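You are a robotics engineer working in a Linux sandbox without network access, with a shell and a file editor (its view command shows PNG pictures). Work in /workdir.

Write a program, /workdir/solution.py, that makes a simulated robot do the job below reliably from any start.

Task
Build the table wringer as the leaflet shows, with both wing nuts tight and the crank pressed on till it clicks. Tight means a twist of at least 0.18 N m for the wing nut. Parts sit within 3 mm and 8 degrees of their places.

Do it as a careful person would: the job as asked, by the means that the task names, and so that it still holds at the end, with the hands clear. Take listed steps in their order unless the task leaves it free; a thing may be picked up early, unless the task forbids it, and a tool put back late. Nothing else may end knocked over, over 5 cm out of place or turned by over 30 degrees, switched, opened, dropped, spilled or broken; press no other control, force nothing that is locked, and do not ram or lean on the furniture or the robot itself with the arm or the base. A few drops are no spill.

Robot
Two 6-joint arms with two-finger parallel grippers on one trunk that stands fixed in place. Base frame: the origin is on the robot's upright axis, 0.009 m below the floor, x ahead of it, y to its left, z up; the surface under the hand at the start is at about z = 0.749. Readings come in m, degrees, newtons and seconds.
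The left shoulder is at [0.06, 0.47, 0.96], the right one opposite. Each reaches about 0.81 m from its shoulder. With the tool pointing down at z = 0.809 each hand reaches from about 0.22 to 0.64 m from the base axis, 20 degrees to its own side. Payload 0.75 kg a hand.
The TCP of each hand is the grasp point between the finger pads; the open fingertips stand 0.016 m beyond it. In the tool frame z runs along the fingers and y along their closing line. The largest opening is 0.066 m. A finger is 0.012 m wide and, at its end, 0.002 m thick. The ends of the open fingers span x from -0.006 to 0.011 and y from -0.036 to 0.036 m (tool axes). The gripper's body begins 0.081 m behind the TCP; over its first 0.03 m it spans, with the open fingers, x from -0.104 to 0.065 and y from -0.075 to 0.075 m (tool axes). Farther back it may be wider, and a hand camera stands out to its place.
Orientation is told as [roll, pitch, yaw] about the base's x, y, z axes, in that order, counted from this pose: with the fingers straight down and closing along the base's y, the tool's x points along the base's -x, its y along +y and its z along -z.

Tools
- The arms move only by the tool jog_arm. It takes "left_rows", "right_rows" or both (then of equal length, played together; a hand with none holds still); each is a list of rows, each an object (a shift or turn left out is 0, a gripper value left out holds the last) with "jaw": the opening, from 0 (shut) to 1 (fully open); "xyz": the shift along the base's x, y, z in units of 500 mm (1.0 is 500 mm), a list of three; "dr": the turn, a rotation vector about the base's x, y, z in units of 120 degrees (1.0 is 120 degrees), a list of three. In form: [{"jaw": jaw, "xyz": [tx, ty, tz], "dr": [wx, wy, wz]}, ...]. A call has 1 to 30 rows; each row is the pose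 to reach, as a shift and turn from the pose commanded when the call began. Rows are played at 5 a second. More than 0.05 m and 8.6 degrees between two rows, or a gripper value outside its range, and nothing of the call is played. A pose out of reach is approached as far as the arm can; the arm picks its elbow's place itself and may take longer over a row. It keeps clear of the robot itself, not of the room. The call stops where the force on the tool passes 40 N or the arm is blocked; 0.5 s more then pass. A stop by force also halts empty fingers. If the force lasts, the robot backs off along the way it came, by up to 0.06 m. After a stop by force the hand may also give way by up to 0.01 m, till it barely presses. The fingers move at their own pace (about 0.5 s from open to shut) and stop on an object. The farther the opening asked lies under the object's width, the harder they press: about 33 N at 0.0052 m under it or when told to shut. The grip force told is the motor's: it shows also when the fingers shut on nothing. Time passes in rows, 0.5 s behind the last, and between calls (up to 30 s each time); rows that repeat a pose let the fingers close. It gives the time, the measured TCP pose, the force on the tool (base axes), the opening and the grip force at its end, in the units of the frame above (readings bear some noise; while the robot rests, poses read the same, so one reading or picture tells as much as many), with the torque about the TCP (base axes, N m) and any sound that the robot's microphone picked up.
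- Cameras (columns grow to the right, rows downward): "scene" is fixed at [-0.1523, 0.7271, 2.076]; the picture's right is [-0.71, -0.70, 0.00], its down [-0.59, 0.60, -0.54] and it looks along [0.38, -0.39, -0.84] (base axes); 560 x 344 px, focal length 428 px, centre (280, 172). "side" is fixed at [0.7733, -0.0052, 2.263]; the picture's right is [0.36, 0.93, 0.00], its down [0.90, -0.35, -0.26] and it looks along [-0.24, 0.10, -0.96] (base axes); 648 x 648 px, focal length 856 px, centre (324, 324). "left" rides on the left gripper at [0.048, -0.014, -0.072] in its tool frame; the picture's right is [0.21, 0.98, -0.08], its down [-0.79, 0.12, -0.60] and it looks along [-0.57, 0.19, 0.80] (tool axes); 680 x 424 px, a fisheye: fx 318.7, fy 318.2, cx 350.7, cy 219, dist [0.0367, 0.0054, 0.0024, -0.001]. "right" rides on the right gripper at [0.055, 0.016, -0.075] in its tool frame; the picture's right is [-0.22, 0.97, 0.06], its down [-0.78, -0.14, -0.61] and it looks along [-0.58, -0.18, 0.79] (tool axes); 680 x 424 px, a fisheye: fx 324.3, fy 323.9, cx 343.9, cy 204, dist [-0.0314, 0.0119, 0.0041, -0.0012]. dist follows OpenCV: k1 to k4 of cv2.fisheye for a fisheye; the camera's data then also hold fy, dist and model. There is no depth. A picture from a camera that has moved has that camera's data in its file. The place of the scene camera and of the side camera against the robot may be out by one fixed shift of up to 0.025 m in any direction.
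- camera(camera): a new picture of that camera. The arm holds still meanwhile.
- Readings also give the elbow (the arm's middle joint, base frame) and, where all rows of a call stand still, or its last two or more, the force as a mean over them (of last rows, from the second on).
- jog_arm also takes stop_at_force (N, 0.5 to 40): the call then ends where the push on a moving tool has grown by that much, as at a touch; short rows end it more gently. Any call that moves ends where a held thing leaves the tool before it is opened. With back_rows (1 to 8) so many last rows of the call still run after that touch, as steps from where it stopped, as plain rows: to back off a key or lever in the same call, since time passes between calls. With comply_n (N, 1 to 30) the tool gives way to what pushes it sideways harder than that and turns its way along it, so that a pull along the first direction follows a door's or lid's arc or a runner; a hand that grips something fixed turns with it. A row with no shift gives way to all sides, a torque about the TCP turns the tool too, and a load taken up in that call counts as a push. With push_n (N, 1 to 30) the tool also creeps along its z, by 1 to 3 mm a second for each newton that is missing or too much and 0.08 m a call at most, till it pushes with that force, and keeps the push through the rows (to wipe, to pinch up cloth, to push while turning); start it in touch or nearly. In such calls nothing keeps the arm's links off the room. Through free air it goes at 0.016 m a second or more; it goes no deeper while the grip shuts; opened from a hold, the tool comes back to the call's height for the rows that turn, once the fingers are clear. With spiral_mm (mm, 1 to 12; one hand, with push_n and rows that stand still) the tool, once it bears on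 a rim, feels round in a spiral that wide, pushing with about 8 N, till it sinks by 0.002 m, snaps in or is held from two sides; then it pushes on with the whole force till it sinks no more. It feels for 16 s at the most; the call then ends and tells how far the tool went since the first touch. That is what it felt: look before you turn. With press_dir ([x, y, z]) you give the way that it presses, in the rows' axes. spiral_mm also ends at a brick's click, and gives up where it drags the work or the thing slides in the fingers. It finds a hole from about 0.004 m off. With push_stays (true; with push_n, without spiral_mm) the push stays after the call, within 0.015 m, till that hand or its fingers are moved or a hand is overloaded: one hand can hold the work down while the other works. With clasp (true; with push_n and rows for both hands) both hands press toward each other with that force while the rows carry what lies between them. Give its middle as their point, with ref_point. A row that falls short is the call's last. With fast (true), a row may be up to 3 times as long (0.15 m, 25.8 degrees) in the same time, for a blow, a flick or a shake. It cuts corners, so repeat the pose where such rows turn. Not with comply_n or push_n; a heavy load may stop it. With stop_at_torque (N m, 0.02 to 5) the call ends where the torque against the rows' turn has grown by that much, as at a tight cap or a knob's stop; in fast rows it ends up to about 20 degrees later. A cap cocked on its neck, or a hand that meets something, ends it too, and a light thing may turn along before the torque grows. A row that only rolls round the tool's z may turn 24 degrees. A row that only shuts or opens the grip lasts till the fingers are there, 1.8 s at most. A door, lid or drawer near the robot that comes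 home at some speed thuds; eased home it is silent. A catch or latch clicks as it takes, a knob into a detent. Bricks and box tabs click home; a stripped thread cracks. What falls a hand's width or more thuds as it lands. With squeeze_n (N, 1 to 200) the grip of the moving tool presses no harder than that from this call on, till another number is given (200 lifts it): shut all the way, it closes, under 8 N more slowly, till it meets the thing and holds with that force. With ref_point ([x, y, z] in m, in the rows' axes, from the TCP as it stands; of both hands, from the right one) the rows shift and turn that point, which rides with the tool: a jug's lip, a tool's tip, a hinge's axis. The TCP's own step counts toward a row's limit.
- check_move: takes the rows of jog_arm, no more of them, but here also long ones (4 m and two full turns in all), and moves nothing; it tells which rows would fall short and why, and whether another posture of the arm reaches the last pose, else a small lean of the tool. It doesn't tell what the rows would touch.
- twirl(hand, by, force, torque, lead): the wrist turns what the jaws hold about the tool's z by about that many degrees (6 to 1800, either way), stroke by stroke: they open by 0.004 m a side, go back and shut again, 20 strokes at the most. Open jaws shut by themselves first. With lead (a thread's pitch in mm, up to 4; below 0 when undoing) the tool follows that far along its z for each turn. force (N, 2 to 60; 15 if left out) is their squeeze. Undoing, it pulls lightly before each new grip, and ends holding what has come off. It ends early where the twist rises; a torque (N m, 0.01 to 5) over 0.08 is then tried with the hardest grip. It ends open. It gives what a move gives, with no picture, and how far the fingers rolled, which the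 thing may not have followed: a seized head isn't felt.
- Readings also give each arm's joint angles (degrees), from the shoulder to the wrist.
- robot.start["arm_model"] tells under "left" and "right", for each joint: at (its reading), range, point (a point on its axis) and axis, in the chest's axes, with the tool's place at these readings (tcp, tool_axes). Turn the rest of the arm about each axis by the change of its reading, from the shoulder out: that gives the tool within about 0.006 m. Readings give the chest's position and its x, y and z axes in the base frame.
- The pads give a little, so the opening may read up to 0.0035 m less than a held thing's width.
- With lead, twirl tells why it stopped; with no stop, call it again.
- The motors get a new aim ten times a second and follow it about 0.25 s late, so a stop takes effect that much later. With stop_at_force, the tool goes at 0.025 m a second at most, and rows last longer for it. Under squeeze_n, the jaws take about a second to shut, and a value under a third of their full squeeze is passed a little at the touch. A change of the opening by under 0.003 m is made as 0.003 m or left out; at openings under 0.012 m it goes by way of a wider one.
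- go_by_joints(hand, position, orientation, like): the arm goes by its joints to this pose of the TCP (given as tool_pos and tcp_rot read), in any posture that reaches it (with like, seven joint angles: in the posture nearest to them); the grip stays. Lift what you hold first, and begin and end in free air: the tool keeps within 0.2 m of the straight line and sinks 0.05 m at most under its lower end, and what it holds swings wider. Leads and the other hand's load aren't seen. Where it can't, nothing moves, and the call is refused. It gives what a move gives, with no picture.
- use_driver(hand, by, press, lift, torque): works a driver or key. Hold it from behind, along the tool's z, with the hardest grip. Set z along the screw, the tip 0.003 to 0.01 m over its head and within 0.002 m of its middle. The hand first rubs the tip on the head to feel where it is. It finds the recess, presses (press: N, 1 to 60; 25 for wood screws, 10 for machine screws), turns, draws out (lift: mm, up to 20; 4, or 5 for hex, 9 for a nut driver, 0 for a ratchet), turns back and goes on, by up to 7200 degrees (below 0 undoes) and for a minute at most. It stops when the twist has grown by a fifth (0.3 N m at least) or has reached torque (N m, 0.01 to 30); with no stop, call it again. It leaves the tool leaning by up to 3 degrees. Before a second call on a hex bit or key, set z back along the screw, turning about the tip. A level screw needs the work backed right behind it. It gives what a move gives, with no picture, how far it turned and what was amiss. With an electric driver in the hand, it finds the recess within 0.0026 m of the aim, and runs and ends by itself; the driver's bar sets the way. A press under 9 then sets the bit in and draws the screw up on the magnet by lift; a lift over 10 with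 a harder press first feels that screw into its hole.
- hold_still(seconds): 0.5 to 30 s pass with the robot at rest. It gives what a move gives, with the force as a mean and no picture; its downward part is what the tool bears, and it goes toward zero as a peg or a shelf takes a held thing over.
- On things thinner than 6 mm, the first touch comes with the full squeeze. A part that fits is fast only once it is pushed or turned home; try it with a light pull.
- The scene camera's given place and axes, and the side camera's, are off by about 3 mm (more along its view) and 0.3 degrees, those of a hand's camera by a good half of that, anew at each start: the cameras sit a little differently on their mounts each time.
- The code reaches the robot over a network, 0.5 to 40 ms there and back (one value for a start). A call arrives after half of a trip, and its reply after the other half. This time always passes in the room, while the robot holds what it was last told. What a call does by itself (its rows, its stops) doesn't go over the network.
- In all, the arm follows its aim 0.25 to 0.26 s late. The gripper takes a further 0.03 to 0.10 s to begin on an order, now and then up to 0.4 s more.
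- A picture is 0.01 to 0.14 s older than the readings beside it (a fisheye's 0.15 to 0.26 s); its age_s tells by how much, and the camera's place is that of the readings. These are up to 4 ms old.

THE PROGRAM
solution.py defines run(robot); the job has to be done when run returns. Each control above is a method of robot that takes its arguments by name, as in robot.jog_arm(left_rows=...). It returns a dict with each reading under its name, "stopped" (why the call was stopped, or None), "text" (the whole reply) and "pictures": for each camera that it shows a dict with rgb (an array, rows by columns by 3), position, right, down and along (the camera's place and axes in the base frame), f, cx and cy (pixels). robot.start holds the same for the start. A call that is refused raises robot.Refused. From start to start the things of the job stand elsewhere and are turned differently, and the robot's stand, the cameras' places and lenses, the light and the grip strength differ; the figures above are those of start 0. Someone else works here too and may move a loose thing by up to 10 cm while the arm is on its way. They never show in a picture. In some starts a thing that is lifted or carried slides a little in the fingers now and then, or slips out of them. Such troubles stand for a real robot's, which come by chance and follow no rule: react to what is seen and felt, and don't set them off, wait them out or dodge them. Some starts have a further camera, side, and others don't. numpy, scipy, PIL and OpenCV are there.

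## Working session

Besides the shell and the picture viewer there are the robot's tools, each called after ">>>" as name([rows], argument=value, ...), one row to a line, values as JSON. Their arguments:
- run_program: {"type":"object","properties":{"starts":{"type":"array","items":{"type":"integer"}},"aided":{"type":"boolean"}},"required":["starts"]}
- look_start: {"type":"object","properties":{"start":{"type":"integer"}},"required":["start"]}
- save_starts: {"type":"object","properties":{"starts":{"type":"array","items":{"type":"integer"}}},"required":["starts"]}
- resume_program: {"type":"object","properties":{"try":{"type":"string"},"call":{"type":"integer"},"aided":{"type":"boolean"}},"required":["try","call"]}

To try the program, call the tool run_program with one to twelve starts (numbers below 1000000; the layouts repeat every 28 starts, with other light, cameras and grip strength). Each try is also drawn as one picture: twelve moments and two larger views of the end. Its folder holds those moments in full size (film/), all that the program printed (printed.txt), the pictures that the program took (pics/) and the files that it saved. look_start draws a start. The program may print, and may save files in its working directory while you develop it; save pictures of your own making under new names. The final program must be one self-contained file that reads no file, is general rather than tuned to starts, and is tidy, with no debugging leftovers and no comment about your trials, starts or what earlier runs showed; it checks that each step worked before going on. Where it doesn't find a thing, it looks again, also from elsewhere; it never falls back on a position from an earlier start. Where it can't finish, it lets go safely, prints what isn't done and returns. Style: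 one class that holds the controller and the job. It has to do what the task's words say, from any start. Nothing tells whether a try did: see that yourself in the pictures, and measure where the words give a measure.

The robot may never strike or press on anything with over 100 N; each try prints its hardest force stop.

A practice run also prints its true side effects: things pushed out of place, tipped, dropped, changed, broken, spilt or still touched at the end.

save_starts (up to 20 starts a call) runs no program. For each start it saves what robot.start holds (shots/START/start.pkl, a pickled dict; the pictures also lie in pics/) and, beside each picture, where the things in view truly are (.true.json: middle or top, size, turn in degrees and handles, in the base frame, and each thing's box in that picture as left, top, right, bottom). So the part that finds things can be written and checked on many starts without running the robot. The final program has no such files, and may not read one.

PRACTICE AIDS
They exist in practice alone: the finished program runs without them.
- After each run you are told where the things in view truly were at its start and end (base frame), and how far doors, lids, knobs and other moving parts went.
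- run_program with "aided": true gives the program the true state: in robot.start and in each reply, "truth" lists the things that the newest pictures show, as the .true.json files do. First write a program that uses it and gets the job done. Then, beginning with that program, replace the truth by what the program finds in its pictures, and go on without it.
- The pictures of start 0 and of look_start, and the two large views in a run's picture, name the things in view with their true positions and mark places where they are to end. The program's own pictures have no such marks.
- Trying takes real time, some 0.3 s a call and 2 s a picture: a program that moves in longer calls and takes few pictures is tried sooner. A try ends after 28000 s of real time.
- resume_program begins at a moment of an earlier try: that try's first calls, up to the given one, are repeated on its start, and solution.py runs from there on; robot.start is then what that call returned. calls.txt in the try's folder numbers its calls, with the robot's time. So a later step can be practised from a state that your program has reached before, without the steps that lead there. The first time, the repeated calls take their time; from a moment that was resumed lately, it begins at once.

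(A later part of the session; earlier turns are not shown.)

```bash
cd /workdir; cat src/j_handle.py
```

```text
    # ------------------------------------------------------------ handling

    def set_jaws(self, arm, opening, squeeze=200):
        rows = [{"jaw": float(np.clip(opening / OPEN, 0, 1))}] * (2 if squeeze == 200 else 5)
        self.note(self.robot.jog_arm(**{arm.name + "_rows": rows}, squeeze_n=squeeze))
        if self.reply["stopped"]:
            self.lose_step(arm)

    def withdraw(self, arm, back=0.0, up=0.0):
        """Draws the tool back along itself and up, as far as the arm reaches."""
        goal = raised(arm, solve(arm, arm.tool @ shift(z=-back)), up or 1e-6)
        self.follow(arm, paced(arm.name, np.linspace(arm.aim, goal, 9), 0.02))

    def grasp(self, leg, thing):
        arm, grip, planned = leg.arm, leg.twin @ leg.grip.pose, thing.pose
        wide = min(leg.grip.opening + 0.02, OPEN) if thing.kind.small else OPEN
        self.travel(arm, thing.pose @ grip @ shift(z=-0.07), wide)
        self.see_lying(self.look(arm), thing, True)
        if norm(gap(thing.pose @ grip, planned @ grip) / [0.02, 0.02, 0.02, 0.3, 0.3, 0.3]) > 1:
            raise Setback("it has moved")
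        self.line(arm, thing.pose @ grip @ shift(z=-0.032), pace=0.02, opening=leg.grip.opening)
        self.see_lying(self.look(arm), thing, False)
        self.settle(arm, thing.pose @ grip @ shift(z=-0.032), 3, 1)
        if self.line(arm, thing.pose @ grip, pace=0.015, free=False):
            raise Setback("the fingers ran into something")
        error = gap(thing.pose @ grip, arm.tool)[:3]
        if norm(error * [1, 1, 0.7]) > 1.3 * MM:
            self.line(arm, shift(*np.clip(0.8 * error, -2 * MM, 2 * MM)) @ thing.pose @ grip, free=False)
        self.trace("grasp", None, thing, gap(arm.tool, thing.pose @ grip))
        self.set_jaws(arm, 0, 20 if thing.kind.name == "buffer" else 200)
        arm.load, arm.grip = thing, leg.grip
        aside = (inv(arm.tool) @ thing.pose @ grip)[:3, 3] * [1, 0, 1]
        arm.hold = shift(*aside) @ inv(leg.grip.pose)

    def check_load(self, arm):
        """Makes sure that the part is still held, and gives the view that shows how."""
        self.trace("width", None, arm.load, [arm.width - arm.grip.width, 0, 0, 0, 0, 0])
        if not -0.008 < arm.width - arm.grip.width < 0.005:
            raise Setback("it is not held as it should be")
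        view = self.look(arm)
        self.see_load(arm, view)
        return view

    def release(self, arm):
        self.set_jaws(arm, max(arm.grip.opening, arm.width + 0.008))
        arm.load = None
        self.withdraw(arm, back=0.04)

    def put_down(self, arm, pose, settled, checked=True):
        self.travel(arm, shift(z=0.025) @ pose @ inv(arm.hold))
        if checked:
            self.check_load(arm)
        self.settle(arm, shift(z=0.012) @ pose @ inv(arm.hold), 2, 1)
        self.line(arm, shift(z=-0.002) @ pose @ inv(arm.hold), pace=0.008, free=False)
        if gap(arm.tool @ arm.hold, pose)[2] > 0.002:
            self.line(arm, shift(z=-0.005) @ pose @ inv(arm.hold), free=False)
        self.trace("down", None, arm.load, gap(arm.tool @ arm.hold, pose))
        arm.load.pose, arm.load.grudges = settled, 0
        self.release(arm)

    def set_aside(self, arm):
        """Puts the load down at a handy place, however it is held."""
        thing = arm.load
        stops, ground = self.stops_for(thing, 4), self.ground(thing)
        poses = stops.poses[:, None] @ thing.kind.twins
        places = poses[..., :2, 3]
        costs = (effort(arm, shift(z=0.003) @ poses @ inv(arm.hold), arm.width + 0.01, ground) + stops.costs[:, None]
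                 + 5 * norm(places - arm.tool[:2, 3]) + 30 * np.maximum(norm(places - SHOULDER[arm.name][:2]) - 0.48, 0)
                 + 4 * (1 - poses[..., 2, :3] @ (arm.tool @ arm.hold)[2, :3]))
        if np.isinf(costs.min(initial=np.inf)):
            raise Setback("there is no room to put it down")
        i, j = np.unravel_index(costs.argmin(), costs.shape)
        self.put_down(arm, poses[i, j], stops.poses[stops.settles[i]], False)

    def let_down(self, arm):
        """Lowers the load onto whatever lies below it, and lets go."""
        thing = arm.load
        thing.pose = arm.tool @ arm.hold
        room = headroom(self.ground(thing), apply(thing.pose, sketch(thing.kind.form)))[0]
        with suppress(Setback):
            self.line(arm, shift(z=-max(room, MM)) @ arm.tool, pace=0.008, free=False)
        self.lose(thing)
        self.release(arm)

    def recover(self):
        """Frees the working hand after a setback: a part that is still held is put down."""
        arm = self.busy
        for rid_of in (self.set_aside, self.set_aside, self.let_down) if arm else ():
            with suppress(Setback, self.robot.Refused):
                if arm.load and self.note(self.robot.hold_still(seconds=0.5)) and arm.width < 1.2 * MM:
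                    self.write_off(arm)
                if arm.load:
                    return rid_of(arm)
                self.set_jaws(arm, arm.width + 0.008)
                return self.withdraw(arm, back=0.04)

    def write_off(self, arm):
        """The load has left the fingers; a nut may have stayed on its stud."""
        thing, arm.load = arm.load, None
        thing.pose = arm.tool @ arm.hold
        stud = self.frame.pose @ shift(*np.array([thing.end * CHEEK, STUD, STUD_TOP - 1]) * self.scale * MM)
        if thing.kind.name == "wing nut" and norm((thing.pose - stud)[:2, 3]) < 0.006:
            thing.pose, thing.placed = stud, True
        else:
            self.lose(thing)

    def line_up(self, arm, place):
        """Brings the load to a place given in the frame's axes; gives the frame's pose as seen."""
        kind = arm.load.kind
        weights = (0.35, 1.5, 1.5) if kind.name == "crank" else (1, 1, 0.35)
        for last in (False, False, True):
            base = self.see_frame(self.check_load(arm))
            error = misfit(kind.name, inv(base) @ arm.tool @ arm.hold, place)
            self.trace("lineup", None, arm.load, error)
            if last or norm(error * [*weights, 0.04, 0.04, kind.form.radius + 0.02]) < 2.5 * MM:
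                return base
            self.settle(arm, base @ place @ inv(arm.hold), 0.7 if kind.name == "crank" else 1.5, 2)

    def lower(self, arm, base, seat, *heights, pace=0.006):
        """Lowers the load to some heights over its seat; tells by how much it fell short."""
        self.line(arm, *(base @ shift(z=z) @ seat @ inv(arm.hold) for z in heights), pace=pace, free=False)
        error = gap(inv(base) @ arm.tool @ arm.hold, shift(z=heights[-1]) @ seat)
        self.trace("lower %.0f" % (heights[-1] * 1e3), None, arm.load, error)
        return error[2]

    def insert(self, arm, seat):
        """Lowers the load into the frame, trying a little to each side if it lands on top."""
        thing = arm.load
        lined_up, entry, let_go = np.array(STAGES[thing.kind.name]) * self.scale * MM
        self.travel(arm, self.frame.pose @ shift(z=lined_up + 0.012) @ seat @ inv(arm.hold))
        for aside in SIDESTEPS:
            aim = shift(*aside) @ seat
            base = self.line_up(arm, shift(z=lined_up) @ aim)
            if (self.lower(arm, base, aim, entry + 0.003, max(entry - 0.009, let_go)) < 0.005
                    and self.lower(arm, base, seat, let_go - 0.001, pace=0.012) < 0.006):
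                return self.leave_at(arm, self.frame.pose @ seat)
            self.line(arm, base @ shift(z=lined_up) @ seat @ inv(arm.hold), pace=0.015)
        raise Setback("it does not go in")

    def slip_pan_in(self, arm, seat):
        """Dips a corner of the pan into its pocket, slides it against the rim and levels the pan."""
        side = np.sign((seat @ inv(arm.hold))[1, 3])
        self.travel(arm, self.frame.pose @ shift(z=0.03) @ seat @ inv(arm.hold))
        base = self.line_up(arm, shift(z=0.018) @ seat)
        for x, y, z, tip, along, aside in PAN_PATH:
            pose = base @ shift(x * MM, side * y * MM, z * MM) @ rx(-4 * side * tip) @ ry(1.7 * tip) @ seat
            self.push(arm, pose @ inv(arm.hold), base[:3, :2] @ [along, side * aside], 4)
            self.trace("panpath", None, arm.load, gap(inv(base) @ arm.tool @ arm.hold, seat))
        self.leave_at(arm, self.frame.pose @ seat)

    def leave_at(self, arm, pose):
        arm.load.pose, arm.load.placed = pose, True
        self.release(arm)

    def seat_error(self, thing):
        """How far a part is seen to lie from its seat, in the frame's axes."""
        kind, base, others = thing.kind, self.frame.pose, self.bodies(thing)
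        seat, turns = seat_of(kind.name, thing.end, self.scale), turns_at_seat(kind.name)
        ends = 0 if kind.small or kind.name == "crank" else 0.1
        slack = SEAT_SLACK.get(kind.name, (2.5 if kind.small else 4, 1.5, 2.5, 1.5, 1.5, 1.5))
        views, telling, finds = [], [], []

        def about(pose):
            return expect(kind.form, pose, slack, base, pose[:3, 3])

        for end in 2 * SIDES:
            spot = apply(base @ seat, [end * ends, 0, kind.form.centre[2]])
            view = self.inspect(spot, 0.14 if kind.small else 0.17, [thing], views, ["left"])
            view.pose = base @ inv(self.see_frame(view)) @ view.pose
            views.append(view)
            found = max((track(view, about(pose), others, 300 + 900 // len(turns))
                         for pose in thing.pose @ turns), key=lambda found: found.score)
            self.trace("seated", view, thing, found)
            if found.score > 0.2 and found.count > 30 and found.weakest > 0.1:
                telling, finds = [*telling, view], [*finds, found]
                found = max((fit(telling, about(found.pose), others) for found in finds),
                            key=lambda found: found.score + found.weakest)
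                pose = nearest_twin(kind, found.pose, base @ seat)
                error = misfit(kind.name, inv(base) @ pose, seat)
                self.trace("SEAT", None, thing, error)
                if len(finds) > 1 or not ends and sits(kind, error):
                    thing.pose = pose
                    return error
        self.lose(thing)
        raise Setback("it is not seen at its seat")

    def slide_roller(self, roller, by):
        """Lifts a roller a little and moves it along its axis."""
        seats, efforts = self.seatings(roller, self.frame.pose)
        a, g, t = np.unravel_index(efforts.argmin(), efforts.shape)
        leg = Record(arm=self.arms[HANDS[a]], grip=roller.kind.grips[g], twin=roller.kind.twins[t])
        self.grasp(leg, roller)
        arm, start = leg.arm, leg.arm.tool
        along = shift(*self.frame.pose[:3, 0] * by)
        self.line(arm, shift(z=0.008) @ start, shift(z=0.008) @ along @ start, pace=0.006)
        self.settle(arm, shift(z=0.004) @ along @ start, 1, 3)
        self.line(arm, shift(z=-0.002) @ along @ start, pace=0.006, free=False)
        roller.pose = along @ roller.pose
        self.release(arm)

    def advance(self, thing, leg):
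        """Carries a part over one leg of its way."""
        self.trace("leg", None, thing, leg)
        arm = leg.arm
        thing.grudges = thing.grudges + np.array([[[1.5 * (arm is other and leg.grip is grip)] for grip in thing.kind.grips]
                                                  for other in self.arms.values()])
        self.grasp(leg, thing)
        if not leg.lifts:
            self.line(arm, leg.stop @ inv(arm.hold), pace=0.012, free=False)
            thing.pose = level(arm.tool @ arm.hold, self.table)
            return self.release(arm)
        gripped = arm.joints
        self.withdraw(arm, up=0.045)
        if arm.joints[1] - arm.aim[1] > 3 and payload(gripped) < 1.5 * thing.kind.weight:
            thing.kind.weight = max(1.1 * thing.kind.weight, payload(gripped))
            self.follow(arm, np.linspace(arm.aim, gripped, 5), free=False)
            self.release(arm)
            raise Setback("it is too heavy at that reach")
        if leg.grip.width is None:
            return self.set_aside(arm)
        self.check_load(arm)
        if leg.stop is not None:
            return self.put_down(arm, leg.stop, leg.settled)
        seats, efforts = self.seatings(thing, self.frame.pose)
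        ways_in = {"pan": self.slip_pan_in, "wing nut": self.start_nut, "crank": self.slip_crank_on}
        ways_in.get(thing.kind.name, self.insert)(arm, seats[efforts[leg.choice].argmin()])

    def pull_frame(self, pull):
        """Takes the frame by a post and slides it along, swaying it where it is hard to move."""
        arm, frame = self.arms["left"], self.frame
        grips = rz(90 - 90 * pull.end) @ np.array([grip.pose for grip in frame.kind.grips])
        opening, poses = frame.kind.grips[0].opening, np.array([frame.pose, *pull.poses[3::3]])
        costs = (effort(arm, poses[:, None] @ grips, opening, self.ground(frame), 0).max(0)
                 + np.minimum(effort(arm, frame.pose @ grips, OPEN, self.ground(), 0.06), 20))
        grip = grips[costs.argmin()]
        self.travel(arm, frame.pose @ grip @ shift(z=-0.1), opening + 0.01)
        seen = self.see_frame(self.look(arm), 5, 2)
        self.line(arm, seen @ grip @ shift(z=-0.08), pace=0.02)
        if self.line(arm, seen @ grip, pace=0.025):
            raise Setback("the fingers ran into something")
        self.settle(arm, seen @ grip, 2, 1)
        self.set_jaws(arm, 0)
        grip = inv(level(seen, self.table)) @ arm.tool
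        post = (grip @ TIP)[:3, 3]
        start, goal = apply(seen, post)[:2], apply(pull.poses[-1], post)[:2]
        way, frame.pose = unit(goal - start), level(seen, self.table)
        force, sway, stops = 7 * way, 0.0, 0
        for step in range(12 + int(norm(goal - start) / 0.005)):
            here = apply(frame.pose, post)[:2]
            left = (goal - here) @ way
            if left < 0.005 or stops > 5:
                break
            target = goal - way * max(left - 0.025, 0)
            tool = towed(frame.pose, post, target[None], self.scale, 1)[0, 0] @ grip
            levers, outward = levers_of(arm.name, solve(arm, tool)), unit(here - SHOULDER[arm.name][:2])
            lift = np.clip(payload(arm.joints) - 0.7, 0, 9.5 * self.scale ** 3)
            stopped = bool(self.push(arm, tool, [*(force + SIDES[step % 2] * sway * outward), lift]))
            frame.pose = level(arm.tool @ inv(grip), self.table)
            frame.pose[:2, 3] += (arm.tool @ TIP)[:2, 3] - apply(frame.pose, post)[:2]
            lag = np.append(target - apply(frame.pose, post)[:2], 0)
            more = 0.7 * np.linalg.solve(levers.T / STIFFNESS @ levers, lag)[:2]
            self.trace("pull %.0f F%s sw%.0f l%.0f read%s" % (left * 1e3, force, sway, lift, self.reply["left_ft_force"]), None, frame, gap(arm.tool, tool))
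            force += more * min(1, 6 / norm(more))
            force *= min(1, 26 / norm(force)) * (1 - 0.25 * stopped)
            labouring = abs(arm.aim[0] - arm.joints[0]) > 4.5 and lag[:2] @ way > 0.6 * min(left, 0.025)
            sway, stops = np.clip(sway + (5 if labouring and not stopped else -4), 0, 26), stops + stopped
        self.follow(arm, np.linspace(arm.aim, solve(arm, frame.pose @ grip), 5)[1:], free=False)
        self.set_jaws(arm, opening + 0.015)
        self.withdraw(arm, back=0.1)
        frame.pose = level(self.see_frame(self.look(arm), 8, 3), self.table)

    def study_frame(self):
        """Looks at the frame from all round, to calibrate the left arm where it will work."""
        views, anchor = [], self.frame.pose.copy()
        for end in 3 * SIDES:
            spot = apply(anchor, np.array([end * CHEEK, 0, 130]) * self.scale * MM)
            views.append(self.inspect(spot, 0.2, [self.frame], views[-2::-2], ["left"]))
            self.sightings += self.sight(views[-1], self.see_frame(views[-1], 5, 2), anchor)
        self.recalibrate()
        return True
```

```bash
cd /workdir; cat src/h_look.py src/l_job.py src/i_plan.py
```

```text
    # ------------------------------------------------------------ looking

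    def snap(self, arm):
        """Takes a picture once the arm is at rest; the camera's place tells where it has got to."""
        time.sleep(0.25)
        picture = self.robot.camera(camera=arm.name)["pictures"][arm.name]
        lens, camera = camera_of(picture)
        arm.joints = postures(arm.name, camera @ inv(arm.mount))
        arm.tool = biased(arm.name, arm.bias, arm.joints)
        return Record(hand=arm.name, lens=lens, joints=arm.joints, rgb=picture["rgb"], width=arm.width)

    def develop(self, view):
        arm = self.arms[view.hand]
        view.mount, view.blurred = arm.lens_shift @ arm.mount, {}
        view.pose = biased(arm.name, arm.bias, view.joints) @ view.mount
        view.light = blur((view.rgb / np.float32(255)) ** 2.2, 0.7)
        view.odds = paint_odds(view.rgb, arm.tint)
        view.clear = clear_field(view.lens, view.rgb.shape[:2], view.mount, view.width)
        return view

    def look(self, arm):
        return self.develop(self.snap(arm))

    def tune_camera(self, arm, views):
        """Learns a camera's colour cast, and its true place from the open fingers in its view."""
        arm.tint = table_tint([view.rgb for view in views])
        for view in views[:4]:
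            self.develop(view)
            view.pose, view.clear = view.mount, np.ones_like(view.clear)
        prior = expect(shape(finger_solids(views[0].width / MM), 1.0), SAME, (2, 2, 2, 0.1, 0.1, 0.1))
        arm.lens_shift = shift(*-fit(views[:4], prior, (), hunt(views[0], prior)).pose[:3, 3])

    def survey(self):
        """Views of the whole table from high up."""
        views = []
        for arm in self.arms.values():
            taken = []
            for outlook in OUTLOOKS:
                self.go_aloft(arm, outlook)
                taken.append(self.snap(arm))
            self.go_aloft(arm, PARKED)
            if arm.tint is None:
                self.tune_camera(arm, taken)
            views += map(self.develop, taken)
        return views

    def inspect(self, spot, distance=0.2, ignoring=(), away_from=(), hands=HANDS):
        """A view of a spot from about a distance, from elsewhere than the given views."""
        ground, blocking, options = self.ground(), self.bodies(*ignoring), []
        way, slope, roll, far = np.reshape(np.meshgrid(
            np.arange(0, 360, 30), (12, 32, 52), np.arange(0, 360, 45), (1, 1.35, 1.8)), (4, -1))
        cameras = shift(*spot) @ rz(way) @ ry(slope) @ shift(z=distance * far) @ DOWN @ rz(roll)
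        eyes = cameras[:, :3, 3]
        hidden = sum(cast_all([(form, shift(*-spot - aside) @ pose) for form, pose in blocking],
                              unit(eyes - spot))[0] < 1 for aside in SPOT_CORNERS)
        again = sum(np.exp(-8 * norm(unit(eyes - spot) - unit(view.pose[:3, 3] - spot)) ** 2)
                    for view in away_from)
        for arm in (self.arms[hand] for hand in hands):
            tools = cameras @ rx(-12) @ inv(arm.mount)
            clear = headroom(ground, apply_each(tools, finger_points(OPEN)))[:, 3] > 0.015
            cost = (effort(arm, tools, OPEN, ground, 0) + 4 * far + 2 * hidden + 6 * again + np.abs(slope - 25) / 20
                    + np.where(clear, norm(solve(arm, tools) - arm.joints) / 60, np.inf))
            options.append((cost.min() + 2 * (arm is not self.busy), arm, tools[cost.argmin()]))
        cost, arm, tool = min(options, key=lambda option: option[0])
        if np.isinf(cost):
            raise Setback("no camera can get to see it")
        self.travel(arm, tool, OPEN)
        return self.look(arm)

    def sight(self, view, pose, anchor, reaches=(6, 3, 2)):
        prior = expect(self.frame.kind.form, pose, (25, 25, 25, 4, 4, 4), view.pose, view.pose[:3, 3])
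        found = fit([view], prior, reaches=reaches)
        if found.score > 0.33 and found.count > 120:
            seen = inv(view.pose) @ found.pose
            seen[:3, 3] /= self.scale
            play = np.diag(np.repeat([MM, np.radians(0.2)], 3) ** 2)
            weights = np.linalg.inv(np.linalg.cholesky(np.linalg.inv(found.firmness) + play))
            return [Record(hand=view.hand, joints=view.joints, mount=view.mount, seen=seen,
                           weights=weights, anchor=anchor, pose=found.pose,
                           worth=found.score ** 3 * found.count)]
        return []

    def recalibrate(self, views=()):
        start = [*self.arms["left"].bias, *self.arms["right"].bias, self.table / MM, self.scale * 100]
        x, self.frame.pose, self.residuals = adjust(self.sightings, start)
        self.arms["left"].bias, self.arms["right"].bias = x[:22].reshape(2, 11)
        self.table, self.scale = x[22] * MM, x[23] / 100
        for view in views:
            view.pose = biased(view.hand, self.arms[view.hand].bias, view.joints) @ view.mount

    def find_frame(self, views):
        self.frame = Record(kind=make_kinds(1.0)["frame"])
        spots = grid(0.015, self.table).reshape(-1, 3)
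        rough = []
        for view in views:
            guess = sweep([view], self.frame.kind.form, np.eye(4), spots, range(0, 180, 10), 1)[0]
            if guess.score > 0.4:
                rough += self.sight(view, guess.pose, None, (25, 15, 10, 6, 3, 2))
        anchor = level(max(rough, key=lambda item: item.worth).pose, self.table)
        for item in rough:
            item.anchor = anchor
            if item.pose[:3, 0] @ anchor[:3, 0] < 0:
                item.seen, item.pose = item.seen @ rz(180), item.pose @ rz(180)
        self.sightings = [item for item in rough if norm(gap(item.pose, anchor) * [3, 3, 3, 1, 1, 1]) < 0.35]
        for _ in range(2):
            self.recalibrate(views)
            self.frame.kind = make_kinds(self.scale)["frame"]
            self.sightings = []
            for view in views:
                prior = expect(self.frame.kind.form, self.frame.pose, (4, 4, 4, 1.2, 1.2, 0.8), view.pose, view.pose[:3, 3])
                self.sightings += self.sight(view, stepped(prior, hunt(view, prior)), self.frame.pose)
        self.recalibrate(views)

    def bodies(self, *without):
        return [(thing.kind.form, thing.pose) for thing in self.things
                if thing.pose is not None and not any(thing is other for other in without)]

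    def named(self, name):
        return [thing for thing in self.things if thing.kind.name == name]

    def search_large(self, views, thing, lies=1):
        """The likeliest find of a large thing in the views."""
        kind = self.kinds[thing.kind.name]
        spots = grid(np.clip(kind.form.radius / 12, 0.005, 0.015), self.table)
        spots, yaws, sizes = spots[within(spots, self.plot, 0)], np.arange(0, kind.period, 5), [kind]
        for other in self.things:
            shared = {other.kind.name, kind.name} <= {"rest", "grey roller", "cream roller"}
            if other is not thing and other.pose is not None and not shared:
                spots = spots[berth(spots, corners_of(other)) > 0.012]
        rollers = [middle(other) for other in self.things
                   if "roller" in other.kind.name and other.pose is not None]
        if kind.name == "rest" and rollers:
            spots, yaws = spots[norm(spots - np.mean(rollers, 0)) < 0.07], np.arange(60, 121, 2)
        if kind.name == "cream roller" and rollers and thing.last_seen is None:
            spots = spots[norm(spots - rollers[0]) < 0.22]
        if kind.name == "leaflet":
            spots, yaws = spots[spots[:, 0] > self.plot[0, 3]], np.arange(-110, -69, 5)
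            sizes = [make_kinds(scale)["leaflet"] for scale in (0.92, 0.98, 1.04)]
        finds = [found for size in sizes for lie in size.lies[:lies]
                 for found in find_large(views, size, lie, spots, yaws, self.bodies(thing))]
        return sorted(finds, key=lambda found: -found.score)

    def search_small(self, views, lies=1):
        """Looks closely at the busiest spots in the views until no small part is missing."""
        small = [thing for thing in self.things if thing.kind.small and not thing.seated]
        kinds, close = [kind for kind in self.kinds.values() if kind.small], []
        if all(thing.pose is not None for thing in small):
            return
        spots = busy_spots(views, grid(0.005, self.table), self.plot, self.bodies())
        spots = list(spots[:4 + 2 * sum(thing.pose is None for thing in small)])
        while spots and any(thing.pose is None for thing in small):
            spot = spots.pop(0)
            if any(berth(spot, corners_of(t)) < 0.006 for t in small if t.pose is not None):
                continue
            showing = [view for view in close if norm(view.pose[:3, 3] - spot) < 0.27
                       and unhidden(view, spot + 2.5 * SPOT_CORNERS, self.bodies(*small))[1].all()]
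            view = showing[-1] if showing else self.inspect(spot)
            close.append(view)
            for found in identify(view, kinds, lies, spot, self.bodies())[:1]:
                same = [thing for thing in small if thing.kind is found.kind]
                away = [0 if t.pose is None else norm(middle(t) - middle(found)) for t in same]
                if found.score > 0.12 and min(away, default=1) < 0.13:
                    same[np.argmin(away)].pose = found.pose
                    same[np.argmin(away)].score = found.score

    def tell_ends(self, thing, views):
        """Settles which way round a long thing lies, looking at its ends if need be."""
        kind, others = thing.kind, self.bodies(thing)
        views = best_views(views, kind.form, thing.pose, others, 6)
        shown = sum((marks_shown(view, kind, thing.pose, others) for view in views), np.zeros((2, 2)))
        for end in (*SIDES, *SIDES, None):
            lead = np.subtract(*shown[0] / (shown[1] + 5))
            if end is None or shown[1].min() > 20 and abs(lead) > 0.2:
                break
            views.append(self.inspect(apply(thing.pose, [end * 0.14, 0, kind.marks.centre[2]]),
                                      ignoring=[thing], away_from=views[-2:]))
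            shown += marks_shown(views[-1], kind, thing.pose, others)
        thing.pose = thing.pose @ rz(180 * (lead < 0))

    def map_table(self):
        """Finds the frame, calibrates the arms on it, and finds the table and all else on it."""
        views = self.survey()
        self.find_frame(views)
        self.kinds = make_kinds(self.scale)
        self.capped_frame = shape(frame_solids() + bar_solids(POST_TOP), self.scale, 4)
        self.things = [self.frame] + [Record(kind=kind, pose=None, end=1, placed=False, seated=False, grudges=0, failures=0, last_seen=None)
                                      for kind in list(self.kinds.values())[1:] for _ in range(kind.count)]
        self.plot = find_table(views, self.frame.pose[:3, 3], self.table)
        for arm in self.arms.values():
            arm.tint = tint_within([view for view in views if view.hand == arm.name], self.plot)
        views = [self.develop(view) for view in views]
        for thing in self.things[1:]:
            for found in [] if thing.kind.small else self.search_large(views, thing)[:1]:
                if found.score > 0.65 or thing.kind.name not in STAGES:
                    thing.kind, thing.pose, thing.score = found.kind, found.pose, found.score
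                else:
                    self.confirm_large(views, thing)
        for drum in find_clutter(views, grid(0.01, self.table), self.plot, self.bodies()):
            if all(berth(middle(drum), apply(pose, form.corners)) > 0.04 for form, pose in self.bodies()):
                self.things.append(drum)
        for lies in (1, 2):
            self.search_small(views, lies)
        for thing in self.things:
            if thing.pose is not None and thing.kind.marks:
                self.tell_ends(thing, views)
        return True

    def confirm_large(self, views, thing):
        """Looks more closely at the places where the views may show a large thing."""
        for guess in self.search_large(views, thing, 2)[:4]:
            view = self.inspect(middle(guess), 0.2 + thing.kind.form.radius / 2)
            for found in self.search_large([view], thing, 2)[:1]:
                if found.score > 0.6:
                    thing.pose, thing.score = found.pose, found.score
                    return [view]
        return []

    def search_again(self, thing):
        """Looks for a lost part round its last place, and then all over the table."""
        views = []
        for wide in (False, False, True) if thing.last_seen is not None else (True,):
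            views = self.survey() if wide else [self.inspect(thing.last_seen, 0.32, away_from=views)]
            if thing.kind.small:
                self.search_small(views, 4)
            else:
                views += self.confirm_large(views, thing)
            if thing.pose is not None:
                if thing.kind.marks:
                    self.tell_ends(thing, views)
                return
        raise Setback("it is nowhere to be seen")

    def lose(self, thing):
        thing.last_seen, thing.pose = np.append(middle(thing)[:2], self.table), None
        thing.grudges, thing.placed = 0, False

    def see_lying(self, view, thing, afresh):
        """Updates where a part lies from a view close over it."""
        kind, others = thing.kind, self.bodies(thing)
        slack = ((4, 7) if kind.small else (7, 3)) if afresh else (2, 2)
        finds = [track(view, lying(kind, thing.pose, *slack), others, 600)]
        if afresh and kind.small:
            spot = np.append(middle(thing)[:2], self.table)
            for guess in identify(view, [kind], 4 if finds[0].score < 0.25 else 1, spot, others)[:1]:
                if norm(gap(nearest_twin(kind, guess.pose, finds[0].pose), finds[0].pose)) > 0.004:
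                    finds.append(fit([view], lying(kind, guess.pose, 2, 4), others))
        found = max(finds, key=lambda found: found.score)
        self.trace("lying", view, thing, found)
        if found.score < 0.15 or found.weakest < 0.08:
            self.lose(thing)
            raise Setback("it is not where it was")
        thing.pose = nearest_twin(kind, found.pose, thing.pose)

    def see_frame(self, view, millimetres=3, degrees=1):
        """Where the frame is for the arm that took a view, with that arm's small errors."""
        bar = [thing for thing in self.named("bar") if thing.seated]
        form = self.capped_frame if bar else self.frame.kind.form
        prior = expect(form, self.frame.pose, (millimetres, millimetres, 2, 0.5, 0.5, degrees))
        found = track(view, prior, self.bodies(self.frame, *bar), 300 if millimetres < 4 else 1500)
        self.trace("frame", view, self.frame, found)
        if found.score < 0.15 and found.count > 40:
            raise Setback("the frame is not where it was")
        return found.pose

    def see_load(self, arm, view):
        """Updates how a part sits in the fingers, where it may have slid."""
        thing, tips = arm.load, arm.tool @ TIP
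        slack = np.array([2.5, 0.5, 2.5, 4 if thing.kind.name in ("pan", "crank") else 1.2,
                          6 if thing.kind.small else 3, 1.5])
        slips = (-0.009, 0, 0.009)
        if thing.kind.name == "pan" and abs(arm.hold[0, 0]) > 0.7:   # its ends are out of view
            slack[0], slips = 0.3, (0,)
        finds = [track(view, expect(thing.kind.form, arm.tool @ shift(x) @ arm.hold, slack * more, tips, tips[:3, 3]),
                       self.bodies(thing), 800)
                 for x, more in ((0, 1), *((x, (1.3, 1, 2, 1, 1.5, 1)) for x in slips))]
        found = max(finds, key=lambda found: (found.score + found.weakest) * (1 + 0.25 * (found is finds[0])))
        self.trace("load", view, thing, found)
        if found.score < 0.13:
            raise Setback("it has slipped in the fingers")
        thing.pose, arm.hold = found.pose, inv(arm.tool) @ found.pose

    # ------------------------------------------------------------ the job

    def persist(self, step, *args, tries=12):
        """Repeats a step until it tells that it is done, getting over setbacks on the way."""
        why = "it takes too many attempts"
        for _ in range(tries):
            try:
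                if step(*args):
                    return
            except (Setback, self.robot.Refused) as setback:
                why = str(setback)
                self.trace("setback", None, None, why)
                self.recover()
        raise Setback(why)

    def clear_away(self, thing):
        leg = self.next_leg(thing)
        if leg.stop is None or norm((leg.stop - thing.pose)[:3, 3]) > 0.012:
            self.advance(thing, leg)
        return leg.lifts

    def draw_frame_near(self):
        """Slides the frame towards where the left hand can work on it upright, clearing its way."""
        pulls = self.next_pulls()[1]
        self.swept = [self.frame.pose, *(pose for pull in pulls for pose in pull.poses)]
        for thing in self.in_the_way():
            with suppress(Setback):
                self.persist(self.clear_away, thing, tries=4)
        self.swept = []
        if pulls:
            self.pull_frame(pulls[0])
            self.trace("pulled", None, self.frame, gap(self.frame.pose, pulls[0].poses[-1]))
        return not pulls

    def check_seat(self, thing):
        error = self.seat_error(thing)
        for _ in range(4):
            if "roller" in thing.kind.name and abs(error[0]) > 1.3 * MM and error[2] < 3 * MM:
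                self.slide_roller(thing, -error[0])
                error = self.seat_error(thing)
        return sits(thing.kind, error)

    def fit_part(self, name, end):
        """Takes a part one step on; tells whether it is then fast in its place."""
        thing = min((thing for thing in self.named(name) if not thing.seated),
                    key=lambda thing: (not thing.placed, thing.failures // 2))
        thing.end, thing.failures = end, thing.failures + 1
        if not thing.placed:
            self.advance(thing, self.next_leg(thing))
        if thing.placed:
            finish = {"wing nut": self.tighten, "crank": self.press_crank}.get(name, self.check_seat)
            thing.placed = thing.seated = finish(thing)
        thing.failures -= 1
        return thing.seated

    def build(self):
        steps = [("finding the parts", self.map_table), ("placing the frame", self.draw_frame_near),
                 ("measuring the frame", self.study_frame)]
        steps += [(name, self.fit_part, name, end)
                  for name, kind in make_kinds(1.0).items() if name in STAGES for end in SIDES[:kind.count]]
        steps[3:] = sorted(steps[3:], key=lambda step: list(STAGES).index(step[0]))
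        try:
            while steps:
                self.trace("step", None, None, steps[0])
                self.persist(*steps[0][1:])
                steps.pop(0)
            print("The wringer is built.")
        except Setback as setback:
            print(f"Stopped at {steps[0][0]}: {setback}. Not done:", ", ".join(step[0] for step in steps))
        with suppress(Setback):
            self.persist(self.park, tries=3)

    def park(self):
        self.take_turn(None)
        return True

    # ------------------------------------------------------------ planning

    def ground(self, *without, extra=()):
        return relief([*self.bodies(*without), *extra], self.table)

    def surroundings(self, *also):
        """The relief without the wringer."""
        return self.ground(self.frame, *(thing for thing in self.things if thing.kind.name in STAGES),
                           extra=[(thing.kind.form, thing.pose) for thing in also])

    def seatings(self, thing, frame_pose):
        """The poses in which a part may sit, and the efforts by arm, grip and pose."""
        name = thing.kind.name
        lined_up, _, let_go = np.array(STAGES[name]) * self.scale * MM
        seats = seat_of(name, thing.end, self.scale) @ turns_at_seat(name)
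        ground = self.ground(thing, self.frame, extra=[(self.frame.kind.form, frame_pose)])
        efforts = grip_efforts(self.arms.values(), thing.kind, frame_pose @ short_of(name, seats, let_go),
                               ground, 0.01 + (name != "crank") * (lined_up - let_go))
        efforts[:, [not grip.seats for grip in thing.kind.grips]] = np.inf
        if name == "crank":   # let go with its handle high, it would swing off
            efforts += 12 * np.maximum(seats[:, 2, :1] + 0.7, 0)
        return (seats[:, None] @ thing.kind.twins).reshape(-1, 4, 4), efforts.reshape(*efforts.shape[:2], -1)

    def next_leg(self, thing):
        """Plans a part's way to its seat, or out of the way of the frame if that is to move."""
        if thing.pose is None:
            self.search_again(thing)
        arms, ground, clearing = list(self.arms.values()), self.ground(thing), len(self.swept) > 0
        goal = self.swept[-1] if clearing else self.frame.pose
        final = self.seatings(thing, goal)[1].min(-1)
        if np.isinf(final.min()) and not clearing:
            raise Setback("no hand can reach its seat")
        thing.pose = shift(z=max(0, self.table - corners_of(thing)[:, 2].min())) @ thing.pose
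        tipped = thing.pose[2, :3] @ thing.kind.lies[0][2, :3] < 0.7
        try:
            return relay(arms, thing, self.stops_for(thing, 4 if tipped else 1),
                         np.minimum(final, 20) if clearing else final, ground,
                         self.ground(thing, extra=[(self.frame.kind.form, goal)]), clearing)
        except Setback:
            if thing.kind.name == "bar":
                return bar_slide(arms, thing, ground, self.plot)
            if thing.kind.small or thing.kind.name == "crank":
                return odd_pinch(arms, thing, ground)
            raise

    def stops_for(self, thing, lies):
        ahead = self.ground(thing, extra=[(self.frame.kind.form, pose) for pose in self.swept[::-2]])
        return free_stops(thing.kind, ahead, self.plot, lies)

    def next_pulls(self):
        loose = [thing for thing in self.things if thing.kind.name in STAGES]
        rollers = [thing for thing in loose if "roller" in thing.kind.name]
        fixed = self.ground(self.frame, *(thing for thing in loose if "roller" not in thing.kind.name))
        return plan_tow(self.arms["left"], self.frame, self.kinds, self.scale, fixed,
                        self.ground(self.frame), self.plot, np.array([middle(t) for t in rollers]))

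    def in_the_way(self):
        """The loose parts that the frame would meet or shut in, in the order to move them."""
        outer = self.frame.kind.form.corners[:8]
        rims, found = apply_each(np.array([self.frame.pose, *self.swept]), outer), []
        for thing in self.things:
            if thing.pose is None or thing.kind.name not in STAGES or "roller" in thing.kind.name:
                continue
            points = apply(thing.pose, sketch(thing.kind.form))
            gaps = [berth(points, rim).min() for rim in rims]
            if min(gaps) < min(0.01, gaps[0] - 0.003) or gaps[-1] < min(0.03, gaps[0] - 0.003):
                found.append(thing)
            elif gaps[-1] < min(0.07, gaps[0]) or not thing.kind.small:
                later = self.ground(thing, self.frame, extra=[(self.frame.kind.form, self.swept[-1])])
                if grip_efforts(self.arms.values(), thing.kind, thing.pose, later).min() > 7:
                    found.append(thing)
        return sorted(found, key=lambda thing: (not thing.kind.small, -thing.kind.form.radius))
```

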